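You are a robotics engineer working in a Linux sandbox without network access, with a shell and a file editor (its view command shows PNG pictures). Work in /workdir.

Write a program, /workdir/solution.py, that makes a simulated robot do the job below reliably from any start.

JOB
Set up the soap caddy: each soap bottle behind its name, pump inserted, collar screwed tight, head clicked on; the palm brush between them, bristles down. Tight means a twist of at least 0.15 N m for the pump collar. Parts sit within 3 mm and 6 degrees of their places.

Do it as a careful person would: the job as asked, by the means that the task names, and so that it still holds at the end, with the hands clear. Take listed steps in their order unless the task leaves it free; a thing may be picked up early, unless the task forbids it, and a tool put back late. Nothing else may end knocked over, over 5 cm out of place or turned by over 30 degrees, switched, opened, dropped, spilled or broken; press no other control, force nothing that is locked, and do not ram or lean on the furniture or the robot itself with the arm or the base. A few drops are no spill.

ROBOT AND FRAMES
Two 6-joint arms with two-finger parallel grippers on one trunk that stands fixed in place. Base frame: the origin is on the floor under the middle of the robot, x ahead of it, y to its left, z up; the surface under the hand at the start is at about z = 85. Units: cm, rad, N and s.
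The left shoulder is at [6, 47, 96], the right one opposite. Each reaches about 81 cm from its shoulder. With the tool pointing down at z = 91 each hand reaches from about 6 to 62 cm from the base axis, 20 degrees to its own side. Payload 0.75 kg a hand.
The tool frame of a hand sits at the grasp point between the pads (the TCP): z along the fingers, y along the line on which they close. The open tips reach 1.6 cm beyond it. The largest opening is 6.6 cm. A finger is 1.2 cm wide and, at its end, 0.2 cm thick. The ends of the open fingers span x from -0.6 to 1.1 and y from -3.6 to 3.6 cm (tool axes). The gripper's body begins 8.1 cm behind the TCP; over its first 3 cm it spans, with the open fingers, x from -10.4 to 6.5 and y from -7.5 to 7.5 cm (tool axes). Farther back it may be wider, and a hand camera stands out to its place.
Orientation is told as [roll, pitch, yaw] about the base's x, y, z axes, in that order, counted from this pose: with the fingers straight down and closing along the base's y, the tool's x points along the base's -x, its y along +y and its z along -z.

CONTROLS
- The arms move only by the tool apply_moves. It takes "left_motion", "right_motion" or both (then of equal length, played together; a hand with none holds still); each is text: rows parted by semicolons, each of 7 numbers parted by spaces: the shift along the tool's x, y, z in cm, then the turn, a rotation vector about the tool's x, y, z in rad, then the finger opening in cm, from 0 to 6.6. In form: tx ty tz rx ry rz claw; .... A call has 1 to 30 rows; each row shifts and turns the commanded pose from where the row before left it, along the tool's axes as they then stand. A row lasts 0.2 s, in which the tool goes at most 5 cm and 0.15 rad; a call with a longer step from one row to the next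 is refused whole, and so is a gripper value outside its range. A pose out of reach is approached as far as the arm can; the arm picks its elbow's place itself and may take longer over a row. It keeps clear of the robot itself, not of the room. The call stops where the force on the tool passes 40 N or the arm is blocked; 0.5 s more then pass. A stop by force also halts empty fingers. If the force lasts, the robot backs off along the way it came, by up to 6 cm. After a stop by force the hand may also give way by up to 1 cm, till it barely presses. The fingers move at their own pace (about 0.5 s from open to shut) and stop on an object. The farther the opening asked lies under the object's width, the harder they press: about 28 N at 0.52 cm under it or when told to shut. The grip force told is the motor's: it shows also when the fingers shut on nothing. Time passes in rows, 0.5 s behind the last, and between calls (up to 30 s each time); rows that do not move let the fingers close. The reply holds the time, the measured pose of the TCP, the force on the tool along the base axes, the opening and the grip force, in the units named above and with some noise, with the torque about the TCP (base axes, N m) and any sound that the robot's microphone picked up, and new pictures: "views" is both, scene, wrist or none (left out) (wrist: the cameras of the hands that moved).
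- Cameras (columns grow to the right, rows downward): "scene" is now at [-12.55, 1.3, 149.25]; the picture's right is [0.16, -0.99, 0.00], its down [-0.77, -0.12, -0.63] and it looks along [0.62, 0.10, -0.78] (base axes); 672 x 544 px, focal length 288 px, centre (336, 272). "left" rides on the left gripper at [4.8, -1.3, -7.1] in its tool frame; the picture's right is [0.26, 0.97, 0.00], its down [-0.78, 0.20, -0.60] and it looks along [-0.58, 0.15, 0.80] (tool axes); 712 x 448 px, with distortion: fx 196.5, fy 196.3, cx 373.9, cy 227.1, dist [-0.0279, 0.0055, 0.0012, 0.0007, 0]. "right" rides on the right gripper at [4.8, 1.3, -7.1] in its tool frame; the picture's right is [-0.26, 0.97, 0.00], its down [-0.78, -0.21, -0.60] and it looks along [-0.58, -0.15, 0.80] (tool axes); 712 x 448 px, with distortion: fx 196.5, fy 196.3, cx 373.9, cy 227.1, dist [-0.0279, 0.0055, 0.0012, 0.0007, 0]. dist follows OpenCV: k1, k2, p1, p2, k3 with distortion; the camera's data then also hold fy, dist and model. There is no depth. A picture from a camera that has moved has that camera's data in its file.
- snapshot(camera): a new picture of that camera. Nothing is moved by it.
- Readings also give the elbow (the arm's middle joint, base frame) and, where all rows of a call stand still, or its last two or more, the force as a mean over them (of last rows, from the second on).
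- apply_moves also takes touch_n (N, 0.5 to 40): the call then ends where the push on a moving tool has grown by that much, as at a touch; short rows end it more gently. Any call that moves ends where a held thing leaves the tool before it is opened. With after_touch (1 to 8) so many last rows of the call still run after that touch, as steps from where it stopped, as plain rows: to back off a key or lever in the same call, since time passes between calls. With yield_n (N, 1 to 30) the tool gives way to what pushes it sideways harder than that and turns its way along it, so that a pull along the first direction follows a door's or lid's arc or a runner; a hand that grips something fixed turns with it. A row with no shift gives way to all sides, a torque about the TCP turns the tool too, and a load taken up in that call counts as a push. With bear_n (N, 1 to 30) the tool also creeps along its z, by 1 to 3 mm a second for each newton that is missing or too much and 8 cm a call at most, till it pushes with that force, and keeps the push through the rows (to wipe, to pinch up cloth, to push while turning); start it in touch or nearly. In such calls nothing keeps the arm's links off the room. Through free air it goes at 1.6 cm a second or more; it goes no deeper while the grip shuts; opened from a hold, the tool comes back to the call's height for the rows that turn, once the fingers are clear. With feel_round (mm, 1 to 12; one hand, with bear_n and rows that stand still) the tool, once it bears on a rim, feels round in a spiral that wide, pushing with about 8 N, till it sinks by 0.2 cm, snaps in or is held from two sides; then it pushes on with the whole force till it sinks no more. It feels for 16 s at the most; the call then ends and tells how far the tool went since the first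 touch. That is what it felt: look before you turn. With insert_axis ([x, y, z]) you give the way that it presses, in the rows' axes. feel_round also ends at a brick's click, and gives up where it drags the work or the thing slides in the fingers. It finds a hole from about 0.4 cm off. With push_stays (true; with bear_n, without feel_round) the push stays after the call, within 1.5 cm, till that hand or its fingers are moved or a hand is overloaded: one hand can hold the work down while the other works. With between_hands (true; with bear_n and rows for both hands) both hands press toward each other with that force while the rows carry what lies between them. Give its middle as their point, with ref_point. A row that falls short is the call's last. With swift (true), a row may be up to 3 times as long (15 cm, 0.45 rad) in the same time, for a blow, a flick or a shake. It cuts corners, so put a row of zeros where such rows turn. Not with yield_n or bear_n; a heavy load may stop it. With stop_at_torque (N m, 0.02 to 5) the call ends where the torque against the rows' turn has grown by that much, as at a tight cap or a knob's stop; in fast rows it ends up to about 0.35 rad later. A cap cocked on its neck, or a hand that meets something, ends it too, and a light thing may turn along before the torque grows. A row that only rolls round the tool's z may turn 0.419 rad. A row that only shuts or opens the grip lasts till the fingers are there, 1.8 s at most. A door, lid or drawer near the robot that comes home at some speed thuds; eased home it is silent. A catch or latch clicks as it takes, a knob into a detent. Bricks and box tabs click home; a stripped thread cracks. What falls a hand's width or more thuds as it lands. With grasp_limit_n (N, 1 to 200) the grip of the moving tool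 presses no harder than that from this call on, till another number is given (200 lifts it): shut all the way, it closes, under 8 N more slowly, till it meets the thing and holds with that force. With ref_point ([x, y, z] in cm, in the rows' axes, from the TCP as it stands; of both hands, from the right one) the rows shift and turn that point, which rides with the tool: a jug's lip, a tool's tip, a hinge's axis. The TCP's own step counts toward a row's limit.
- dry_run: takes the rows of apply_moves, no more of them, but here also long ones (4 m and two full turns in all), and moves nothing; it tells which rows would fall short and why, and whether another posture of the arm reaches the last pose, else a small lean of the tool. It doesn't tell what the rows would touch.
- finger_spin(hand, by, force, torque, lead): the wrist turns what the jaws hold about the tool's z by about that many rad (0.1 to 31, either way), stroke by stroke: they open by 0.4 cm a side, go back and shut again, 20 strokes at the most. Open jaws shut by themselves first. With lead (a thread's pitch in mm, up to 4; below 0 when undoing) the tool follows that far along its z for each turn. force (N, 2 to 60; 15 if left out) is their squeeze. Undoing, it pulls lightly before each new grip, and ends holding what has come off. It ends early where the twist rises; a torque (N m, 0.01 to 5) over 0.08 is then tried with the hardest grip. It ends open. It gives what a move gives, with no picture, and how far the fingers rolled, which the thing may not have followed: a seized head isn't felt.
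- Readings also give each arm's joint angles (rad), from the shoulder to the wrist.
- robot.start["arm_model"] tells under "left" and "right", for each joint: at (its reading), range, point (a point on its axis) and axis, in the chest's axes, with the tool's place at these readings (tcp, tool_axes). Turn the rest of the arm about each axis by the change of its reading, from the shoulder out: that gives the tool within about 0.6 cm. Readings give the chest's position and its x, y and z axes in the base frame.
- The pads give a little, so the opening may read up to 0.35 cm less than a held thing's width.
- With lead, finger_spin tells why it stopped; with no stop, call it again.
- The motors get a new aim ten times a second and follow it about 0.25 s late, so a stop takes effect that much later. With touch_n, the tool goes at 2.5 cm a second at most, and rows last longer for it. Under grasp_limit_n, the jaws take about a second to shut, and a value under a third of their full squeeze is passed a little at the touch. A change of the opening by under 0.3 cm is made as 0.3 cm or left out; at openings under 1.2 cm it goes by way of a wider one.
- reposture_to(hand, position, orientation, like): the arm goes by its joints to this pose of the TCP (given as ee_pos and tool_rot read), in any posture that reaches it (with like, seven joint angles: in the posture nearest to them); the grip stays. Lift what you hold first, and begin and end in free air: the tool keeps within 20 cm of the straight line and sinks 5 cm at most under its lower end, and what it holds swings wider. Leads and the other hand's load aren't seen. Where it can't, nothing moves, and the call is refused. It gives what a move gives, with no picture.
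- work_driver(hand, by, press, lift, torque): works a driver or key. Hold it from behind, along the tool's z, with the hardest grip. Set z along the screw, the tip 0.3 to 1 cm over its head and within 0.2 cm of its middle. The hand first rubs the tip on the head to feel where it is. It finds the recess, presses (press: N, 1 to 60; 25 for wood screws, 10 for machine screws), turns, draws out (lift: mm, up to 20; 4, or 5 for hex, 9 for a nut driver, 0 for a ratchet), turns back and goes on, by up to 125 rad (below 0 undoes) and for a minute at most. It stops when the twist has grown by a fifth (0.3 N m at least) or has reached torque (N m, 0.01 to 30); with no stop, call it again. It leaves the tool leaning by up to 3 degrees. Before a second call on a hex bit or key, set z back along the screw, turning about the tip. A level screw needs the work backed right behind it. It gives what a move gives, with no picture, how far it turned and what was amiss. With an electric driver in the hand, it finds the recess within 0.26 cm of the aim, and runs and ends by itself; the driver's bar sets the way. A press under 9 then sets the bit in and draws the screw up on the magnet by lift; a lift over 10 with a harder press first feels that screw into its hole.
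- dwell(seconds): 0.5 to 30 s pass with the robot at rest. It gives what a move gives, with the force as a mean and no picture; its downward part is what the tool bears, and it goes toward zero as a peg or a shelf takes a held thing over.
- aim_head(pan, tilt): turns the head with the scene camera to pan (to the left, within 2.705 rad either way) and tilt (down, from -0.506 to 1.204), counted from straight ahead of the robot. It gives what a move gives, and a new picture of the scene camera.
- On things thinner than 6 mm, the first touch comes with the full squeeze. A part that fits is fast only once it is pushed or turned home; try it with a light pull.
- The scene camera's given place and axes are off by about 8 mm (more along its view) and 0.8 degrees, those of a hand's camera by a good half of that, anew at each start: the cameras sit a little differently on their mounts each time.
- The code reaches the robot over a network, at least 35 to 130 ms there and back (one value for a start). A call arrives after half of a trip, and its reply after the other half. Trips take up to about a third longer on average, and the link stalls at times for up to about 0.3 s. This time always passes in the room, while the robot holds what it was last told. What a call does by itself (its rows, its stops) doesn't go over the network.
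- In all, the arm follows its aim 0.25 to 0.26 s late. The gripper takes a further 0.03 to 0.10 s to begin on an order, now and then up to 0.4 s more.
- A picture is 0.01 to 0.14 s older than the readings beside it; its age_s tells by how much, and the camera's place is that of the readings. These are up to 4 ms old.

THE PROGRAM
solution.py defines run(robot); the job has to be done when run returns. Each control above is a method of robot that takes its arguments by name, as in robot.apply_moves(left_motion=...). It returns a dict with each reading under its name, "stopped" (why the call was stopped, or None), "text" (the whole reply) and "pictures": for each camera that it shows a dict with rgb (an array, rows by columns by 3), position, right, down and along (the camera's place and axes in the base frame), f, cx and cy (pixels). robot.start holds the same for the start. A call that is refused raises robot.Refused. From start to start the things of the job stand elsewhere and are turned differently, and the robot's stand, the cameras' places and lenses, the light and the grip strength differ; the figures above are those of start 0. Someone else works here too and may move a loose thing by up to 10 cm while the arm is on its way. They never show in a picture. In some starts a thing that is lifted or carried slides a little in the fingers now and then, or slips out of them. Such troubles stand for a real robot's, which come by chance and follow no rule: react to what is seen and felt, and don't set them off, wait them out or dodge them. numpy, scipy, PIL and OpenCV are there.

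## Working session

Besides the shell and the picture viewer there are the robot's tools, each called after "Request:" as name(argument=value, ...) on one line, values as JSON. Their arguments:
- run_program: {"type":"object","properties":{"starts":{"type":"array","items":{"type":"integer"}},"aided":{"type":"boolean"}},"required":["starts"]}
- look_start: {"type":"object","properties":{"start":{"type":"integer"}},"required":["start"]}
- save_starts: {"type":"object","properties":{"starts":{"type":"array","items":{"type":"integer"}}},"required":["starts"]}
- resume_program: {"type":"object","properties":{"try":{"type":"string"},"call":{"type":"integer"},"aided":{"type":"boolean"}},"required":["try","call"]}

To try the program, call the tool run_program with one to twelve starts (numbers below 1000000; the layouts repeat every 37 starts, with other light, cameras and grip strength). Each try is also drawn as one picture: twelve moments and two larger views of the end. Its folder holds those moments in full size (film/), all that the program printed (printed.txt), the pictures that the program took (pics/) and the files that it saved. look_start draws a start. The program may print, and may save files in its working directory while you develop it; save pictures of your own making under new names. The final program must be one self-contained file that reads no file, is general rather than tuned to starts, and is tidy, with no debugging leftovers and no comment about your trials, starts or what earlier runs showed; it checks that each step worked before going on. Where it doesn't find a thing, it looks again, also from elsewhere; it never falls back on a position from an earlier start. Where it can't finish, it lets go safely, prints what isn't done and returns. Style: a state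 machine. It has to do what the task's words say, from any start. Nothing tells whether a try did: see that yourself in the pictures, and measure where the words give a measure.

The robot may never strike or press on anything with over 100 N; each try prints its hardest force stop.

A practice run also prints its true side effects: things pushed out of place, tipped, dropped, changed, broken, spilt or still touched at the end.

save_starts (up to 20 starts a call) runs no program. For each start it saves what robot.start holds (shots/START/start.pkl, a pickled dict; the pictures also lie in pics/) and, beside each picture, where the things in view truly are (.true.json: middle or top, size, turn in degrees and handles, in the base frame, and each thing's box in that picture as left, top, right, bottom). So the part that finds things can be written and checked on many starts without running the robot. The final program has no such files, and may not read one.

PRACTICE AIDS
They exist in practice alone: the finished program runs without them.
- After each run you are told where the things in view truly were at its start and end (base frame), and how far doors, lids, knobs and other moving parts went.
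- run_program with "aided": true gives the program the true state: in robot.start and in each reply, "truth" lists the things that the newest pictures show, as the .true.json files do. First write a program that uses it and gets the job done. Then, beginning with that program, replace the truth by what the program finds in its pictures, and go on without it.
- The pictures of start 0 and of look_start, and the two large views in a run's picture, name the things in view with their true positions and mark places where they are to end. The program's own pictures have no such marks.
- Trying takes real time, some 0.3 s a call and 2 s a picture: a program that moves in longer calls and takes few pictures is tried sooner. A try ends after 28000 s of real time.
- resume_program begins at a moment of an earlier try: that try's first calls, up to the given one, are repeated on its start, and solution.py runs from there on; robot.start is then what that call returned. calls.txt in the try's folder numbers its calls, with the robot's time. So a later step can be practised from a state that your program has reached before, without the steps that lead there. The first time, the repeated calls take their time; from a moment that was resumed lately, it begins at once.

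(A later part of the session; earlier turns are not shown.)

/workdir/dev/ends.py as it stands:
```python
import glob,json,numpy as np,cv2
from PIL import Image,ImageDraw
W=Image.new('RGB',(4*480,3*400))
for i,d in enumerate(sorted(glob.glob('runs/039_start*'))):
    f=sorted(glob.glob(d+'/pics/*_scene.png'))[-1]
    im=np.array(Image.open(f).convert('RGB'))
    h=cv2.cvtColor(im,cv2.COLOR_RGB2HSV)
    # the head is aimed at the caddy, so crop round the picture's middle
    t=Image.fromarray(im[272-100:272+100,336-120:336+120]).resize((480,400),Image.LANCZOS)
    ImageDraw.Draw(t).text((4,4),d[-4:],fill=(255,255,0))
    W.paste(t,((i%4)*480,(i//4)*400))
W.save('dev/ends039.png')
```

View /workdir/dev/ends060.png

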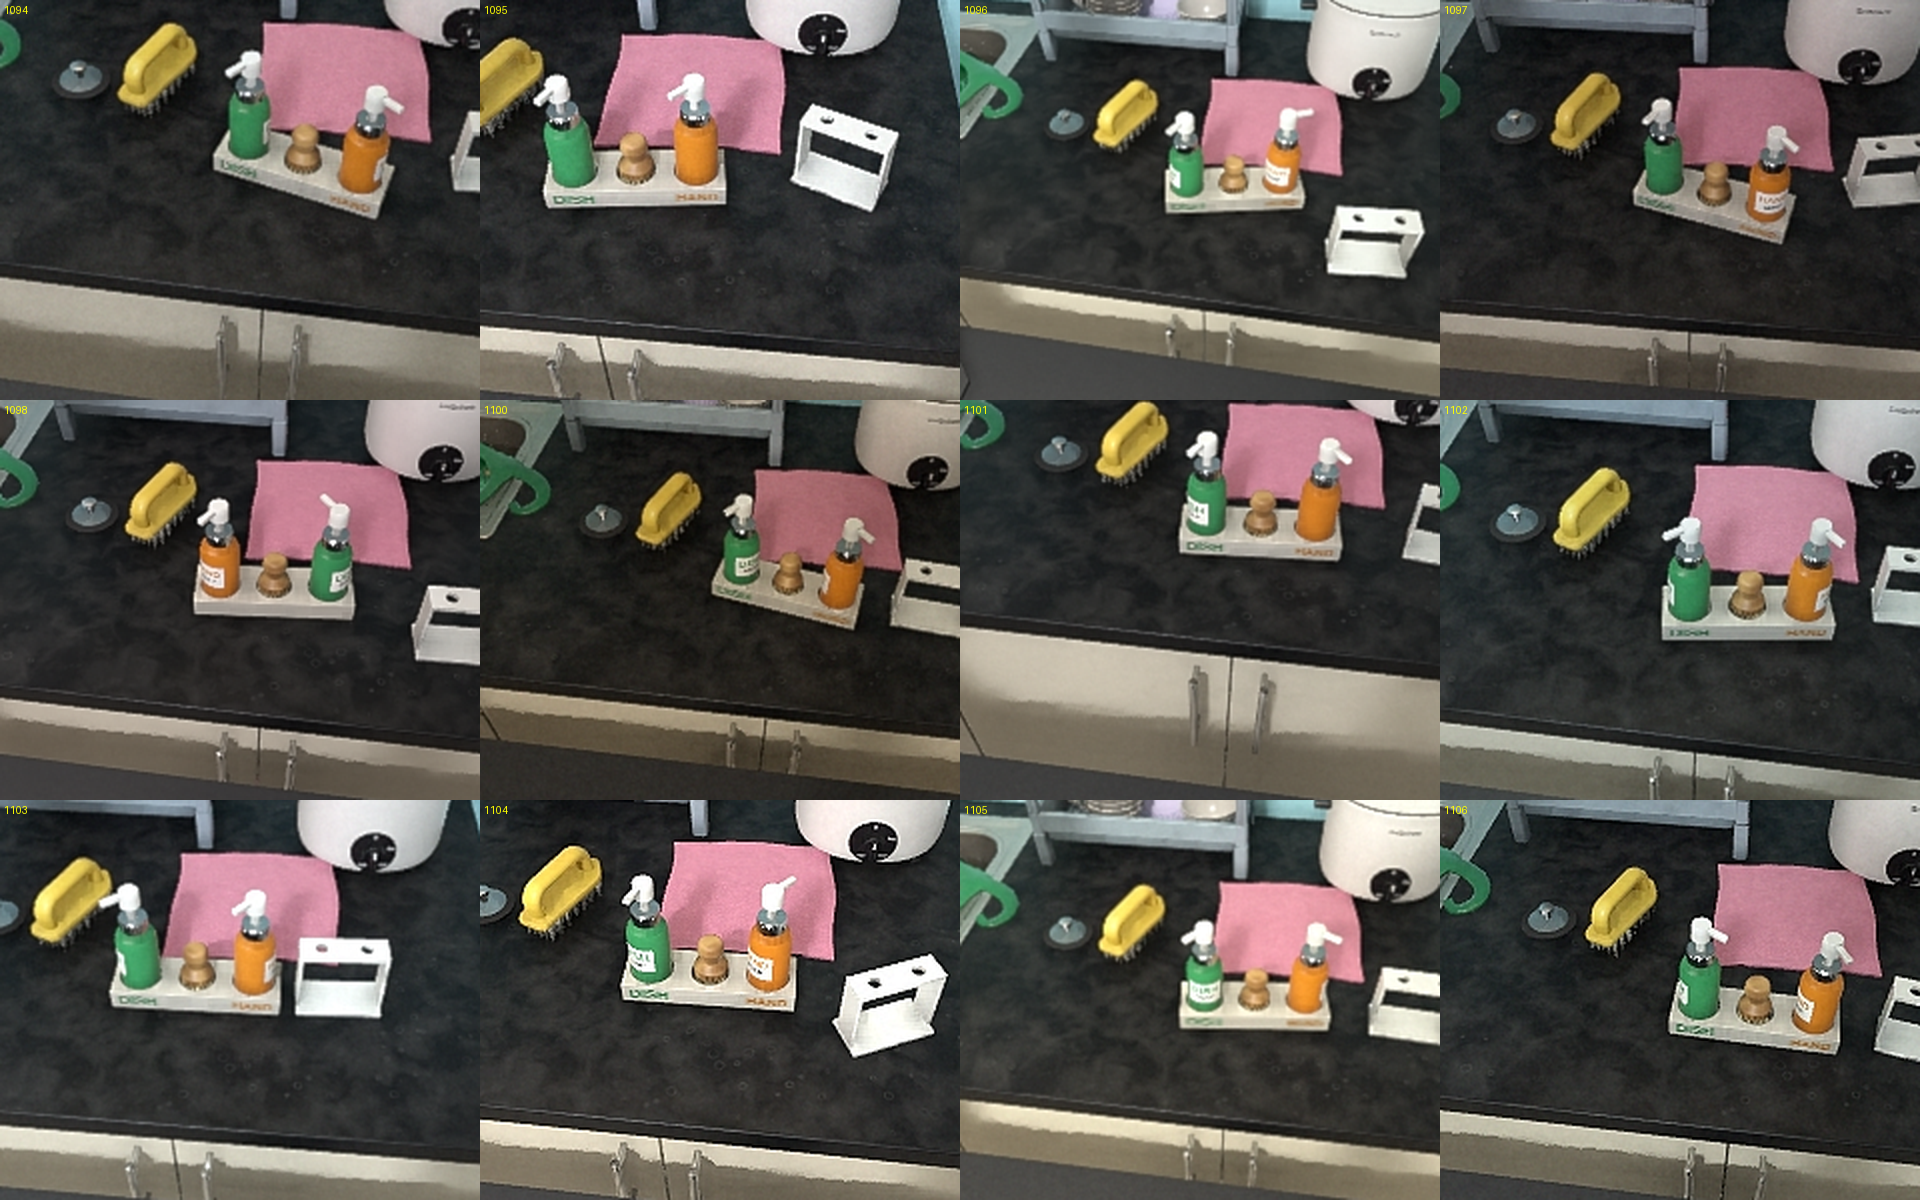

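Request:
run_program(starts=[1107,1108,1109,1110,1111,1112,1113,1114,1115,1116,1124,1136])

```text
start 1107: the program ran to its end; ended at 961 s after 568 calls; force stops 0; side effects: none; picture: runs/061_start1107/film.png
truly, at the start (base frame, cm): soap caddy middle [44.8, 9.1, 86.5], turned -88.0 degrees; dish soap bottle middle [40.0, 43.8, 90.8], turned 88.0 degrees; pump insert middle [41.7, -9.7, 91.9], turned -70.0 degrees; hand soap bottle middle [40.6, 32.6, 90.8], turned -108.0 degrees; pump insert middle [43.5, -15.0, 91.9], turned -70.0 degrees; palm brush middle [57.8, -10.1, 88.7], turned 14.0 degrees; pump collar middle [31.4, 14.8, 85.9], turned -84.0 degrees; pump head middle [34.5, 6.9, 86.1], turned -96.0 degrees; pump collar middle [32.2, 21.8, 85.9], turned -90.0 degrees; pump head middle [30.8, -4.8, 86.1], turned -5.0 degrees; pump stand middle [42.6, -12.4, 89.7], turned -70.0 degrees; scrubbing brush middle [60.7, 33.1, 89.2], turned -20.0 degrees; dish cloth middle [66.2, 6.8, 85.3], its own corners [[52.5, 19.0, 85.5], [53.8, -5.9, 85.3], [78.8, -5.0, 85.5], [77.7, 20.0, 85.4]], 100% lying open; sink stopper middle [59.0, 45.0, 86.9], turned -90.0 degrees
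truly, at the end (base frame, cm): soap caddy middle [44.8, 9.1, 86.5], turned -88.0 degrees; dish soap bottle middle [44.5, 16.6, 91.6], turned 61.0 degrees; hand soap bottle middle [45.2, 1.6, 91.6], turned -134.0 degrees; pump insert middle [45.1, 1.6, 94.9], turned -63.0 degrees; palm brush middle [44.9, 9.1, 89.5], turned -46.0 degrees; pump collar middle [44.5, 16.6, 97.1], turned -83.0 degrees; pump head middle [43.4, 17.1, 100.9], turned -120.0 degrees; pump collar middle [45.2, 1.6, 97.1], turned 116.0 degrees; pump head middle [45.9, 0.7, 100.9], turned 41.0 degrees; scrubbing brush middle [60.7, 33.1, 89.2], turned -20.0 degrees; sink stopper middle [59.0, 45.0, 86.9], turned -90.0 degrees; pump stand middle [42.7, -12.4, 89.7], turned -71.0 degrees
truly, parts that move: rice cooker heat dial turns from 210 (shut) to 0 (open) degrees: 210 at the start, 210 to 210 on the way, 210 at the end; left store cupboard door turns from 0 (shut) to 108 (open) degrees: 0 at the start, 0 to 0 on the way, 0 at the end; right store cupboard door turns from 0 (shut) to 108 (open) degrees: 0 at the start, 0 to 0 on the way, 0 at the end

start 1108: the program ran to its end; ended at 1413 s after 799 calls; force stops 0; side effects: none; picture: runs/061_start1108/film.png
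truly, at the start (base frame, cm): soap caddy middle [46.3, 14.7, 86.5], turned -93.0 degrees; dish soap bottle middle [34.4, 54.2, 90.8], turned -102.0 degrees; pump insert middle [46.8, -2.2, 91.9], turned -95.0 degrees; hand soap bottle middle [44.4, 37.6, 90.8], turned -100.0 degrees; pump insert middle [46.3, -7.8, 91.9], turned -95.0 degrees; palm brush middle [36.2, -1.6, 88.7], turned 153.0 degrees; pump collar middle [36.8, 17.7, 85.9], turned 11.0 degrees; pump head middle [32.2, 11.7, 86.1], turned -75.0 degrees; pump collar middle [33.0, 24.5, 85.9], turned -162.0 degrees; pump head middle [31.2, 4.9, 86.1], turned -82.0 degrees; pump stand middle [46.6, -5.0, 89.7], turned -95.0 degrees; scrubbing brush middle [60.7, 38.1, 89.2], turned -20.0 degrees
truly, at the end (base frame, cm): soap caddy middle [46.3, 14.7, 86.5], turned -93.0 degrees; dish soap bottle middle [46.7, 22.1, 91.6], turned -138.0 degrees; hand soap bottle middle [46.0, 7.2, 91.6], turned -88.0 degrees; pump insert middle [46.0, 7.1, 94.9], turned -75.0 degrees; palm brush middle [46.2, 14.5, 89.5], turned -147.0 degrees; pump collar middle [46.0, 7.2, 97.1], turned -8.0 degrees; pump head middle [45.6, 22.7, 100.9], turned -120.0 degrees; pump collar middle [46.7, 22.1, 97.1], turned -166.0 degrees; pump head middle [45.1, 7.9, 100.9], turned -130.0 degrees; scrubbing brush middle [60.7, 38.1, 89.2], turned -20.0 degrees; sink stopper middle [59.0, 50.0, 86.9], turned -90.0 degrees
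truly, parts that move: rice cooker heat dial turns from 210 (shut) to 0 (open) degrees: 210 at the start, 210 to 210 on the way, 210 at the end; left store cupboard door turns from 0 (shut) to 108 (open) degrees: 0 at the start, 0 to 0 on the way, 0 at the end; right store cupboard door turns from 0 (shut) to 108 (open) degrees: 0 at the start, 0 to 0 on the way, 0 at the end
Setback in CARRY: stopped in row 5 (left hand): the held thing left the tool; the commanded pose is now the measured one

start 1109: the program ran to its end; ended at 1804 s after 849 calls; force stops 0; side effects: sc brush on the floor; picture: runs/061_start1109/film.png
truly, at the start (base frame, cm): soap caddy middle [45.3, -2.3, 86.5], turned -80.0 degrees; dish soap bottle middle [42.8, 24.5, 90.8], turned -22.0 degrees; pump insert middle [43.6, -26.1, 91.9], turned -87.0 degrees; hand soap bottle middle [45.6, 16.1, 90.8], turned -95.0 degrees; pump insert middle [43.9, -31.7, 91.9], turned -87.0 degrees; palm brush middle [32.5, -33.8, 88.7], turned -20.0 degrees; pump collar middle [31.4, 1.9, 85.9], turned -102.0 degrees; pump head middle [33.7, -5.6, 86.1], turned 124.0 degrees; pump collar middle [35.1, 12.2, 85.9], turned -95.0 degrees; pump head middle [34.2, -19.7, 86.1], turned 4.0 degrees; pump stand middle [43.8, -28.9, 89.7], turned -87.0 degrees; scrubbing brush middle [60.7, 18.1, 89.2], turned -20.0 degrees; dish cloth middle [66.2, -8.2, 85.3], its own corners [[52.5, 4.0, 85.5], [53.8, -20.9, 85.3], [78.8, -20.0, 85.5], [77.7, 5.0, 85.4]], 100% lying open; rice cooker heat dial middle [73.3, -26.0, 90.2], turned to 210.0 degrees (shut 210.0, open 0.0)
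truly, at the end (base frame, cm): soap caddy middle [45.2, -2.0, 86.5], turned -80.0 degrees; dish soap bottle middle [44.0, 5.4, 91.6], turned -41.0 degrees; pump insert middle [44.0, 5.4, 94.9], turned 10.0 degrees; hand soap bottle middle [46.4, -9.4, 91.6], turned -22.0 degrees; pump insert middle [46.5, -9.3, 94.9], turned -71.0 degrees; pump collar middle [44.0, 5.4, 97.1], turned -102.0 degrees; pump head middle [43.6, 6.5, 100.9], turned -160.0 degrees; pump collar middle [46.4, -9.4, 97.1], turned -113.0 degrees; pump head middle [47.4, -8.6, 100.9], turned 129.0 degrees; pump stand middle [43.7, -29.0, 89.7], turned -87.0 degrees; sink stopper middle [59.0, 30.0, 86.9], turned -90.0 degrees
truly, parts that move: rice cooker heat dial turns from 210 (shut) to 0 (open) degrees: 210 at the start, 210 to 210 on the way, 210 at the end; left store cupboard door turns from 0 (shut) to 108 (open) degrees: 0 at the start, 0 to 0 on the way, 0 at the end; right store cupboard door turns from 0 (shut) to 108 (open) degrees: 0 at the start, 0 to 0 on the way, 0 at the end; green box clasp turns from 0 (shut) to 150 (open) degrees: 14 at the start, 14 to 150 on the way, 14 at the end; steel cooking tweezers arm turns from 0 (shut) to 3 (open) degrees: 0.1 at the start, 0.1 to 0.1 on the way, 0.1 at the end; green box clasp turns from 0 (shut) to 150 (open) degrees: 14 at the start, 14 to 14 on the way, 14 at the end; green box clasp turns from 0 (shut) to 150 (open) degrees: 150 at the start, 150 to 150 on the way, 150 at the end
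Setback in CARRY: stopped in row 5 (right hand): the held thing left the tool; the commanded pose is now the measured one
Setback in SEEK: no brush is in sight
Setback in SEEK: no brush is in sight
Setback in SEEK: no brush is in sight
Not done: seat the brush

start 1110: the program ran to its end; ended at 1034 s after 651 calls; force stops 0; side effects: none; picture: runs/061_start1110/film.png
truly, at the start (base frame, cm): soap caddy middle [52.2, -3.5, 86.5], turned -84.0 degrees; dish soap bottle middle [38.5, 20.4, 90.8], turned -57.0 degrees; pump insert middle [50.1, -21.5, 91.9], turned -82.0 degrees; hand soap bottle middle [50.5, 20.9, 90.8], turned 12.0 degrees; pump insert middle [50.9, -27.1, 91.9], turned -82.0 degrees; palm brush middle [64.3, -27.0, 88.7], turned 76.0 degrees; pump collar middle [51.4, 12.3, 85.9], turned -120.0 degrees; pump head middle [37.3, 3.9, 86.1], turned -91.0 degrees; pump collar middle [39.4, -1.5, 85.9], turned -80.0 degrees; pump head middle [37.2, -17.8, 86.1], turned -24.0 degrees; pump stand middle [50.5, -24.3, 89.7], turned -82.0 degrees; scrubbing brush middle [65.7, 18.1, 89.2], turned -20.0 degrees
truly, at the end (base frame, cm): soap caddy middle [52.1, -3.4, 86.5], turned -85.0 degrees; dish soap bottle middle [51.5, 4.2, 91.6], turned -60.0 degrees; pump insert middle [51.4, 4.2, 94.9], turned -83.0 degrees; hand soap bottle middle [52.7, -10.8, 91.6], turned 10.0 degrees; pump insert middle [52.7, -10.9, 94.9], turned -70.0 degrees; palm brush middle [52.1, -3.3, 89.5], turned 7.0 degrees; pump collar middle [52.7, -10.8, 97.1], turned -158.0 degrees; pump head middle [50.5, 4.9, 100.9], turned -130.0 degrees; pump collar middle [51.5, 4.2, 97.1], turned -83.0 degrees; pump head middle [51.9, -11.8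, 100.9], turned -40.0 degrees; pump stand middle [50.5, -24.4, 89.7], turned -82.0 degrees
truly, parts that move: rice cooker heat dial turns from 210 (shut) to 0 (open) degrees: 210 at the start, 210 to 210 on the way, 210 at the end; right store cupboard door turns from 0 (shut) to 108 (open) degrees: 0 at the start, 0 to 0 on the way, 0 at the end; left store cupboard door turns from 0 (shut) to 108 (open) degrees: 0 at the start, 0 to 0 on the way, 0 at the end

start 1111: the program ran to its end; ended at 953 s after 579 calls; force stops 0; side effects: none; picture: runs/061_start1111/film.png
truly, at the start (base frame, cm): soap caddy middle [43.2, 7.5, 86.5], turned -87.0 degrees; dish soap bottle middle [32.6, 29.3, 90.8], turned -65.0 degrees; pump insert middle [43.7, -14.6, 91.9], turned -74.0 degrees; hand soap bottle middle [42.7, 28.0, 90.8], turned 165.0 degrees; pump insert middle [45.2, -20.0, 91.9], turned -74.0 degrees; palm brush middle [31.7, -11.2, 88.7], turned -87.0 degrees; pump collar middle [34.9, 12.5, 85.9], turned 97.0 degrees; pump head middle [31.8, 7.5, 86.1], turned -93.0 degrees; pump collar middle [32.7, 17.9, 85.9], turned -94.0 degrees; pump head middle [31.8, 1.6, 86.1], turned -60.0 degrees; pump stand middle [44.4, -17.3, 89.7], turned -74.0 degrees; scrubbing brush middle [60.7, 28.1, 89.2], turned -20.0 degrees
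truly, at the end (base frame, cm): soap caddy middle [43.2, 7.3, 86.5], turned -87.0 degrees; dish soap bottle middle [42.7, 14.7, 91.6], turned -83.0 degrees; pump insert middle [42.8, 14.7, 94.9], turned -69.0 degrees; hand soap bottle middle [43.7, -0.2, 91.6], turned 131.0 degrees; pump insert middle [43.6, -0.2, 94.9], turned -61.0 degrees; palm brush middle [43.2, 7.2, 89.5], turned -127.0 degrees; pump collar middle [43.7, -0.2, 97.1], turned 60.0 degrees; pump head middle [41.8, 15.4, 100.9], turned -121.0 degrees; pump collar middle [42.7, 14.7, 97.1], turned -94.0 degrees; pump head middle [42.8, -1.1, 100.9], turned -40.0 degrees; pump stand middle [44.3, -17.1, 89.7], turned -74.0 degrees; sink stopper middle [59.0, 40.0, 86.9], turned -90.0 degrees; scrubbing brush middle [60.7, 28.1, 89.2], turned -20.0 degrees
truly, parts that move: rice cooker heat dial turns from 210 (shut) to 0 (open) degrees: 210 at the start, 210 to 210 on the way, 210 at the end; left store cupboard door turns from 0 (shut) to 108 (open) degrees: 0 at the start, 0 to 0 on the way, 0 at the end; right store cupboard door turns from 0 (shut) to 108 (open) degrees: 0 at the start, 0 to 0 on the way, 0 at the end

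start 1112: the program ran to its end; ended at 1171 s after 671 calls; force stops 0; side effects: none; picture: runs/061_start1112/film.png
truly, at the start (base frame, cm): soap caddy middle [44.8, -3.3, 86.5], turned -83.0 degrees; dish soap bottle middle [46.9, 31.8, 90.8], turned -47.0 degrees; pump insert middle [34.4, -23.8, 91.9], turned -100.0 degrees; hand soap bottle middle [42.9, 17.6, 90.8], turned -85.0 degrees; pump insert middle [33.5, -29.3, 91.9], turned -100.0 degrees; palm brush middle [50.4, -25.5, 88.7], turned 11.0 degrees; pump collar middle [34.3, 4.7, 85.9], turned 156.0 degrees; pump head middle [30.9, -8.0, 86.1], turned -176.0 degrees; pump collar middle [35.7, 17.6, 85.9], turned 26.0 degrees; pump head middle [31.1, -13.9, 86.1], turned -78.0 degrees; pump stand middle [34.0, -26.6, 89.7], turned -100.0 degrees; rice cooker heat dial middle [73.3, -26.0, 90.2], turned to 210.0 degrees (shut 210.0, open 0.0); scrubbing brush middle [60.7, 18.1, 89.2], turned -20.0 degrees; dish cloth middle [66.2, -8.2, 85.3], its own corners [[52.5, 4.0, 85.5], [53.8, -20.9, 85.3], [78.8, -20.0, 85.5], [77.7, 5.0, 85.4]], 100% lying open; sink stopper middle [59.0, 30.0, 86.9], turned -90.0 degrees
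truly, at the end (base frame, cm): soap caddy middle [44.6, -3.4, 86.5], turned -82.0 degrees; dish soap bottle middle [43.5, 4.1, 91.6], turned 146.0 degrees; pump insert middle [43.6, 4.1, 94.9], turned -2.0 degrees; hand soap bottle middle [45.6, -10.8, 91.6], turned -18.0 degrees; pump insert middle [45.6, -10.8, 94.9], turned -90.0 degrees; palm brush middle [44.7, -3.5, 89.5], turned -88.0 degrees; pump collar middle [43.5, 4.1, 97.1], turned 146.0 degrees; pump head middle [43.0, 5.1, 100.9], turned -150.0 degrees; pump collar middle [45.6, -10.8, 97.1], turned -29.0 degrees; pump head middle [45.0, -11.8, 100.9], turned -31.0 degrees; pump stand middle [33.7, -26.7, 89.7], turned -101.0 degrees; sink stopper middle [59.0, 30.0, 86.9], turned -90.0 degrees
truly, parts that move: rice cooker heat dial turns from 210 (shut) to 0 (open) degrees: 210 at the start, 210 to 210 on the way, 210 at the end; green box clasp turns from 0 (shut) to 150 (open) degrees: 14 at the start, 14 to 14 on the way, 14 at the end; left store cupboard door turns from 0 (shut) to 108 (open) degrees: 0 at the start, 0 to 0 on the way, 0 at the end; right store cupboard door turns from 0 (shut) to 108 (open) degrees: 0 at the start, 0 to 0 on the way, 0 at the end
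Setback in CARRY: stopped in row 5 (left hand): the held thing left the tool; the commanded pose is now the measured one

start 1113: the program ran to its end; ended at 1026 s after 603 calls; force stops 0; side effects: none; picture: runs/061_start1113/film.png
truly, at the start (base frame, cm): soap caddy middle [49.0, 7.6, 86.5], turned -90.0 degrees; dish soap bottle middle [50.6, 40.3, 90.8], turned 29.0 degrees; pump insert middle [55.0, -14.1, 91.9], turned -94.0 degrees; hand soap bottle middle [48.2, 29.0, 90.8], turned -89.0 degrees; pump insert middle [54.6, -19.7, 91.9], turned -94.0 degrees; palm brush middle [45.1, -21.3, 88.7], turned -25.0 degrees; pump collar middle [37.7, 11.9, 85.9], turned 105.0 degrees; pump head middle [37.0, 3.3, 86.1], turned 47.0 degrees; pump collar middle [36.2, 18.2, 85.9], turned -73.0 degrees; pump head middle [36.5, -6.5, 86.1], turned 22.0 degrees; pump stand middle [54.8, -16.9, 89.7], turned -94.0 degrees
truly, at the end (base frame, cm): soap caddy middle [48.9, 7.6, 86.5], turned -91.0 degrees; dish soap bottle middle [49.1, 15.1, 91.6], turned 0.0 degrees; pump insert middle [48.8, 0.1, 94.9], turned -56.0 degrees; hand soap bottle middle [48.8, 0.1, 91.6], turned -94.0 degrees; pump insert middle [49.1, 15.1, 94.9], turned -117.0 degrees; palm brush middle [49.0, 7.5, 89.5], turned -44.0 degrees; pump collar middle [49.1, 15.1, 97.1], turned 100.0 degrees; pump head middle [50.1, 14.5, 100.9], turned 60.0 degrees; pump collar middle [48.8, 0.1, 97.1], turned 159.0 degrees; pump head middle [49.5, -0.9, 100.8], turned 33.0 degrees; pump stand middle [54.7, -17.0, 89.7], turned -94.0 degrees; sink stopper middle [64.0, 40.0, 86.9], turned -90.0 degrees
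truly, parts that move: rice cooker heat dial turns from 210 (shut) to 0 (open) degrees: 210 at the start, 210 to 210 on the way, 210 at the end; left store cupboard door turns from 0 (shut) to 108 (open) degrees: 0 at the start, 0 to 0 on the way, 0 at the end; right store cupboard door turns from 0 (shut) to 108 (open) degrees: 0 at the start, 0 to 0 on the way, 0 at the end

start 1114: the program ran to its end; ended at 924 s after 524 calls; force stops 0; side effects: none; picture: runs/061_start1114/film.png
truly, at the start (base frame, cm): soap caddy middle [46.3, -4.2, 86.5], turned -98.0 degrees; dish soap bottle middle [34.8, 18.0, 90.8], turned 76.0 degrees; pump insert middle [45.6, -24.3, 91.9], turned -102.0 degrees; hand soap bottle middle [46.3, 12.7, 90.8], turned 97.0 degrees; pump insert middle [44.4, -29.8, 91.9], turned -102.0 degrees; palm brush middle [35.2, -37.7, 88.7], turned -173.0 degrees; pump collar middle [31.3, -0.8, 85.9], turned -72.0 degrees; pump head middle [36.4, -6.8, 86.1], turned -89.0 degrees; pump collar middle [34.5, 11.1, 85.9], turned -100.0 degrees; pump head middle [33.9, -14.2, 86.1], turned 110.0 degrees; pump stand middle [45.0, -27.1, 89.7], turned -102.0 degrees; scrubbing brush middle [60.7, 18.1, 89.2], turned -20.0 degrees; dish cloth middle [66.2, -8.2, 85.3], its own corners [[52.5, 4.0, 85.5], [53.8, -20.9, 85.3], [78.8, -20.0, 85.5], [77.7, 5.0, 85.4]], 100% lying open; rice cooker heat dial middle [73.3, -26.0, 90.2], turned to 210.0 degrees (shut 210.0, open 0.0)
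truly, at the end (base frame, cm): soap caddy middle [46.2, -4.1, 86.5], turned -98.0 degrees; dish soap bottle middle [47.4, 3.2, 91.6], turned 78.0 degrees; pump insert middle [47.4, 3.3, 94.9], turned -7.0 degrees; hand soap bottle middle [45.0, -11.6, 91.6], turned 157.0 degrees; pump insert middle [45.1, -11.6, 94.9], turned -89.0 degrees; palm brush middle [46.4, -4.1, 89.5], turned 67.0 degrees; pump collar middle [47.4, 3.2, 97.1], turned -83.0 degrees; pump head middle [46.5, 4.0, 100.9], turned -131.0 degrees; pump collar middle [45.0, -11.6, 97.1], turned -132.0 degrees; pump head middle [46.0, -10.8, 100.8], turned 129.0 degrees; pump stand middle [44.9, -27.2, 89.7], turned -101.0 degrees; sink stopper middle [59.0, 30.0, 86.9], turned -90.0 degrees
truly, parts that move: rice cooker heat dial turns from 210 (shut) to 0 (open) degrees: 210 at the start, 210 to 210 on the way, 210 at the end; left store cupboard door turns from 0 (shut) to 108 (open) degrees: 0 at the start, 0 to 0 on the way, 0 at the end; right store cupboard door turns from 0 (shut) to 108 (open) degrees: 0 at the start, 0 to 0 on the way, 0 at the end

start 1115: the program ran to its end; ended at 1112 s after 692 calls; force stops 0; side effects: none; picture: runs/061_start1115/film.png
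truly, at the start (base frame, cm): soap caddy middle [52.4, 6.4, 86.5], turned 89.0 degrees; dish soap bottle middle [38.5, 34.1, 90.8], turned -89.0 degrees; pump insert middle [52.4, -15.5, 91.9], turned -90.0 degrees; hand soap bottle middle [50.0, 28.0, 90.8], turned 128.0 degrees; pump insert middle [52.4, -21.1, 91.9], turned -90.0 degrees; palm brush middle [38.2, -22.2, 88.7], turned 131.0 degrees; pump collar middle [40.8, 8.0, 85.9], turned -119.0 degrees; pump head middle [42.7, 15.0, 86.1], turned -109.0 degrees; pump collar middle [36.0, 19.4, 85.9], turned -88.0 degrees; pump head middle [41.3, -7.4, 86.1], turned 106.0 degrees
truly, at the end (base frame, cm): soap caddy middle [52.4, 6.6, 86.5], turned 89.0 degrees; dish soap bottle middle [52.2, -0.9, 91.6], turned 0.0 degrees; pump insert middle [52.2, -0.9, 94.9], turned -103.0 degrees; hand soap bottle middle [52.5, 14.2, 91.6], turned 112.0 degrees; pump insert middle [52.5, 14.2, 94.9], turned -74.0 degrees; palm brush middle [52.4, 6.6, 89.5], turned -152.0 degrees; pump collar middle [52.5, 14.2, 97.1], turned -132.0 degrees; pump head middle [51.4, 14.6, 100.9], turned -111.0 degrees; pump collar middle [52.2, -0.9, 97.1], turned -1.0 degrees; pump head middle [53.0, 0.0, 100.9], turned 139.0 degrees; pump stand middle [52.3, -18.2, 89.7], turned -91.0 degrees; sink stopper middle [64.0, 40.0, 86.9], turned -90.0 degrees; scrubbing brush middle [65.7, 28.1, 89.2], turned -20.0 degrees
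truly, parts that move: rice cooker heat dial turns from 210 (shut) to 0 (open) degrees: 210 at the start, 210 to 210 on the way, 210 at the end; right store cupboard door turns from 0 (shut) to 108 (open) degrees: 0 at the start, 0 to 0 on the way, 0 at the end; left store cupboard door turns from 0 (shut) to 108 (open) degrees: 0 at the start, 0 to 0 on the way, 0 at the end

start 1116: the program ran to its end; ended at 1050 s after 630 calls; force stops 0; side effects: none; picture: runs/061_start1116/film.png
truly, at the start (base frame, cm): soap caddy middle [52.4, 10.6, 86.5], turned -87.0 degrees; dish soap bottle middle [46.6, 36.5, 90.8], turned -48.0 degrees; pump insert middle [54.6, -5.3, 91.9], turned -86.0 degrees; hand soap bottle middle [48.8, 26.6, 90.8], turned 74.0 degrees; pump insert middle [54.9, -10.8, 91.9], turned -86.0 degrees; palm brush middle [44.7, -11.2, 88.7], turned -111.0 degrees; pump collar middle [41.9, 15.5, 85.9], turned -83.0 degrees; pump head middle [38.8, 9.2, 86.1], turned -71.0 degrees; pump collar middle [37.4, 26.7, 85.9], turned 93.0 degrees; pump head middle [38.2, -3.5, 86.1], turned 134.0 degrees; pump stand middle [54.7, -8.1, 89.7], turned -86.0 degrees
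truly, at the end (base frame, cm): soap caddy middle [52.4, 10.6, 86.5], turned -87.0 degrees; dish soap bottle middle [52.1, 18.2, 91.6], turned -68.0 degrees; pump insert middle [52.1, 18.2, 94.9], turned -10.0 degrees; hand soap bottle middle [52.8, 3.1, 91.6], turned 33.0 degrees; pump insert middle [52.8, 3.1, 94.9], turned -109.0 degrees; palm brush middle [52.5, 10.6, 89.5], turned -60.0 degrees; pump collar middle [52.1, 18.2, 97.1], turned -87.0 degrees; pump head middle [51.1, 18.8, 100.9], turned -120.0 degrees; pump collar middle [52.8, 3.1, 97.1], turned 68.0 degrees; pump head middle [53.4, 4.1, 100.9], turned 150.0 degrees; sink stopper middle [64.0, 45.0, 86.9], turned -90.0 degrees; scrubbing brush middle [65.7, 33.1, 89.2], turned -20.0 degrees
truly, parts that move: rice cooker heat dial turns from 210 (shut) to 0 (open) degrees: 210 at the start, 210 to 210 on the way, 210 at the end; left store cupboard door turns from 0 (shut) to 108 (open) degrees: 0 at the start, 0 to 0 on the way, 0 at the end; right store cupboard door turns from 0 (shut) to 108 (open) degrees: 0 at the start, 0 to 0 on the way, 0 at the end

start 1124: the program ran to its end; ended at 1086 s after 661 calls; force stops 0; side effects: none; picture: runs/061_start1124/film.png
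truly, at the start (base frame, cm): soap caddy middle [57.7, 0.6, 86.5], turned -92.0 degrees; dish soap bottle middle [52.2, 33.7, 90.8], turned -64.0 degrees; pump insert middle [47.9, -15.9, 91.9], turned -69.0 degrees; hand soap bottle middle [54.5, 19.7, 90.8], turned -105.0 degrees; pump insert middle [49.9, -21.2, 91.9], turned -69.0 degrees; palm brush middle [73.5, -25.3, 88.7], turned 178.0 degrees; pump collar middle [40.6, 8.8, 85.9], turned -96.0 degrees; pump head middle [46.2, -1.8, 86.1], turned -178.0 degrees; pump collar middle [46.1, 12.5, 85.9], turned -165.0 degrees; pump head middle [48.9, -8.3, 86.1], turned -102.0 degrees; pump stand middle [48.9, -18.5, 89.7], turned -69.0 degrees
truly, at the end (base frame, cm): soap caddy middle [57.8, 0.6, 86.5], turned -92.0 degrees; dish soap bottle middle [58.0, 8.1, 91.6], turned -107.0 degrees; pump insert middle [58.1, 8.2, 94.9], turned -56.0 degrees; hand soap bottle middle [57.6, -6.8, 91.6], turned -114.0 degrees; pump insert middle [57.6, -6.9, 94.9], turned 6.0 degrees; palm brush middle [57.7, 0.7, 89.5], turned 138.0 degrees; pump collar middle [57.6, -6.8, 97.1], turned -128.0 degrees; pump head middle [57.3, 9.1, 100.9], turned -140.0 degrees; pump collar middle [58.0, 8.1, 97.1], turned 98.0 degrees; pump head middle [56.7, -7.7, 100.8], turned -50.0 degrees; pump stand middle [49.0, -18.5, 89.7], turned -69.0 degrees
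truly, parts that move: rice cooker heat dial turns from 210 (shut) to 0 (open) degrees: 210 at the start, 210 to 210 on the way, 210 at the end; left store cupboard door turns from 0 (shut) to 108 (open) degrees: 0 at the start, 0 to 0 on the way, 0 at the end; right store cupboard door turns from 0 (shut) to 108 (open) degrees: 0 at the start, 0 to 0 on the way, 0 at the end

start 1136: the program ran to its end; ended at 1051 s after 595 calls; force stops 0; side effects: none; picture: runs/061_start1136/film.png
truly, at the start (base frame, cm): soap caddy middle [50.1, -0.7, 86.5], turned -98.0 degrees; dish soap bottle middle [42.7, 27.7, 90.8], turned -107.0 degrees; pump insert middle [49.5, -26.8, 91.9], turned -67.0 degrees; hand soap bottle middle [48.7, 15.6, 90.8], turned -76.0 degrees; pump insert middle [51.7, -32.0, 91.9], turned -67.0 degrees; palm brush middle [37.4, -26.5, 88.7], turned -27.0 degrees; pump collar middle [38.1, -0.9, 85.9], turned -73.0 degrees; pump head middle [50.8, -16.8, 86.1], turned 149.0 degrees; pump collar middle [39.0, 6.5, 85.9], turned -19.0 degrees; pump head middle [42.6, -15.4, 86.1], turned -78.0 degrees; pump stand middle [50.6, -29.4, 89.7], turned -67.0 degrees; scrubbing brush middle [65.7, 18.1, 89.2], turned -20.0 degrees
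truly, at the end (base frame, cm): soap caddy middle [50.0, -0.9, 86.5], turned -98.0 degrees; dish soap bottle middle [51.0, 6.6, 91.6], turned -115.0 degrees; pump insert middle [51.1, 6.7, 94.9], turned -71.0 degrees; hand soap bottle middle [49.0, -8.2, 91.6], turned -4.0 degrees; pump insert middle [49.0, -8.3, 94.9], turned -39.0 degrees; palm brush middle [50.1, -1.0, 89.5], turned -57.0 degrees; pump collar middle [49.0, -8.2, 97.1], turned -99.0 degrees; pump head middle [48.4, -9.3, 100.9], turned -30.0 degrees; pump collar middle [51.0, 6.6, 97.1], turned -27.0 degrees; pump head middle [50.7, 5.6, 100.9], turned -17.0 degrees; pump stand middle [50.5, -29.2, 89.7], turned -68.0 degrees
truly, parts that move: rice cooker heat dial turns from 210 (shut) to 0 (open) degrees: 210 at the start, 210 to 210 on the way, 210 at the end; left store cupboard door turns from 0 (shut) to 108 (open) degrees: 0 at the start, 0 to 0 on the way, 0 at the end; right store cupboard door turns from 0 (shut) to 108 (open) degrees: 0 at the start, 0 to 0 on the way, 0 at the end
```

```bash
cd /workdir && md5sum solution.py dev/final_v5.py && for d in runs/061_*; do echo "== $d: $(cat $d/printed.txt | tr '\n' '|')"; done; sed 's/039/061/g' dev/ends.py | python3; for s in 1108 1109 1112; do echo "--- $s"; grep -n -i "left the tool" runs/061_start$s/calls.txt | cut -c1-300; ls runs/061_start$s; done; head -c 1200 runs/061_start1109/calls.txt; cat dev/pp.py
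```

```text
e63334227ca8814724e070e369c61d71  solution.py
e63334227ca8814724e070e369c61d71  dev/final_v5.py
== runs/061_start1107: 
== runs/061_start1108: Setback in CARRY: stopped in row 5 (left hand): the held thing left the tool; the commanded pose is now the measured one|
== runs/061_start1109: Setback in CARRY: stopped in row 5 (right hand): the held thing left the tool; the commanded pose is now the measured one|Setback in SEEK: no brush is in sight|Setback in SEEK: no brush is in sight|Setback in SEEK: no brush is in sight|Not done: seat the brush|
== runs/061_start1110: 
== runs/061_start1111: 
== runs/061_start1112: Setback in CARRY: stopped in row 5 (left hand): the held thing left the tool; the commanded pose is now the measured one|
== runs/061_start1113: 
== runs/061_start1114: 
== runs/061_start1115: 
== runs/061_start1116: 
== runs/061_start1124: 
== runs/061_start1136: 
--- 1108
calls.txt
film
film.png
pics
printed.txt
solution.py
--- 1109
calls.txt
film
film.png
pics
printed.txt
solution.py
--- 1112
calls.txt
film
film.png
pics
printed.txt
solution.py
1 3.7 s apply_moves
2 5.5 s apply_moves
3 6.8 s aim_head
4 15.7 s apply_moves
5 16.5 s apply_moves
6 18.4 s apply_moves
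7 19.3 s apply_moves
8 22.2 s apply_moves
9 23.0 s apply_moves
10 25.6 s apply_moves
11 26.4 s apply_moves
12 31.9 s apply_moves
13 32.8 s apply_moves
14 35.5 s apply_moves
15 36.3 s apply_moves
16 39.2 s apply_moves
17 40.0 s apply_moves
18 45.5 s apply_moves
19 46.3 s apply_moves
20 52.7 s apply_moves
21 53.6 s apply_moves
22 59.9 s apply_moves
23 63.7 s apply_moves
24 64.7 s apply_moves
25 66.6 s apply_moves
26 67.6 s apply_moves
27 71.6 s apply_moves
28 72.4 s apply_moves
29 74.9 s apply_moves
30 75.8 s apply_moves
31 78.1 s apply_moves
32 78.9 s apply_moves
33 82.7 s apply_moves
34 83.6 s apply_moves
35 88.2 s apply_moves
36 89.0 s apply_moves
37 91.1 s apply_moves
38 91.9 s apply_moves
39 96.3 s apply_moves
40 97.2 s apply_moves
41 101.9 s apply_moves
42 107.2 s snapshot
43 112.2 s snapshot
44 115.6 s apply_moves
45 116.5 s apply_moves
46 118.7 s apply_moves
47 119.5 s apply_moves
48 120.7 s apply_moves
49 122.1 s apply_moves
50 123.0 s apply_moves
51 124.8 s apply_moves
52 126.3 s apply_moves
53 127.1 s apply_moves
54 128.5 s apply_moves
55 132.2 s apply_moimport sys,glob
from PIL import Image,ImageDraw
import numpy as np
d=sys.argv[1]; names=sys.argv[2:]
full={'l':'left','r':'right','s':'scene'}
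cols=3 if len(names)>4 else 2
w,h=600,378
W=Image.new('RGB',(cols*w,((len(names)+cols-1)//cols)*h))
for i,n in enumerate(names):
    f=f"{d}/pics/{n[:-1]}_{full[n[-1]]}.png"
    im=Image.open(f).convert('RGB')
    if n[-1]=='s': im=im.crop((336-130,272-95,336+130,272+69))
    a=(255*(np.array(im.resize((w,h),Image.LANCZOS))/255.)**.75).astype(np.uint8)
    t=Image.fromarray(a); ImageDraw.Draw(t).text((4,4),n,fill=(255,255,0)); W.paste(t,((i%cols)*w,(i//cols)*h))
W.save('dev/pp.png')
```

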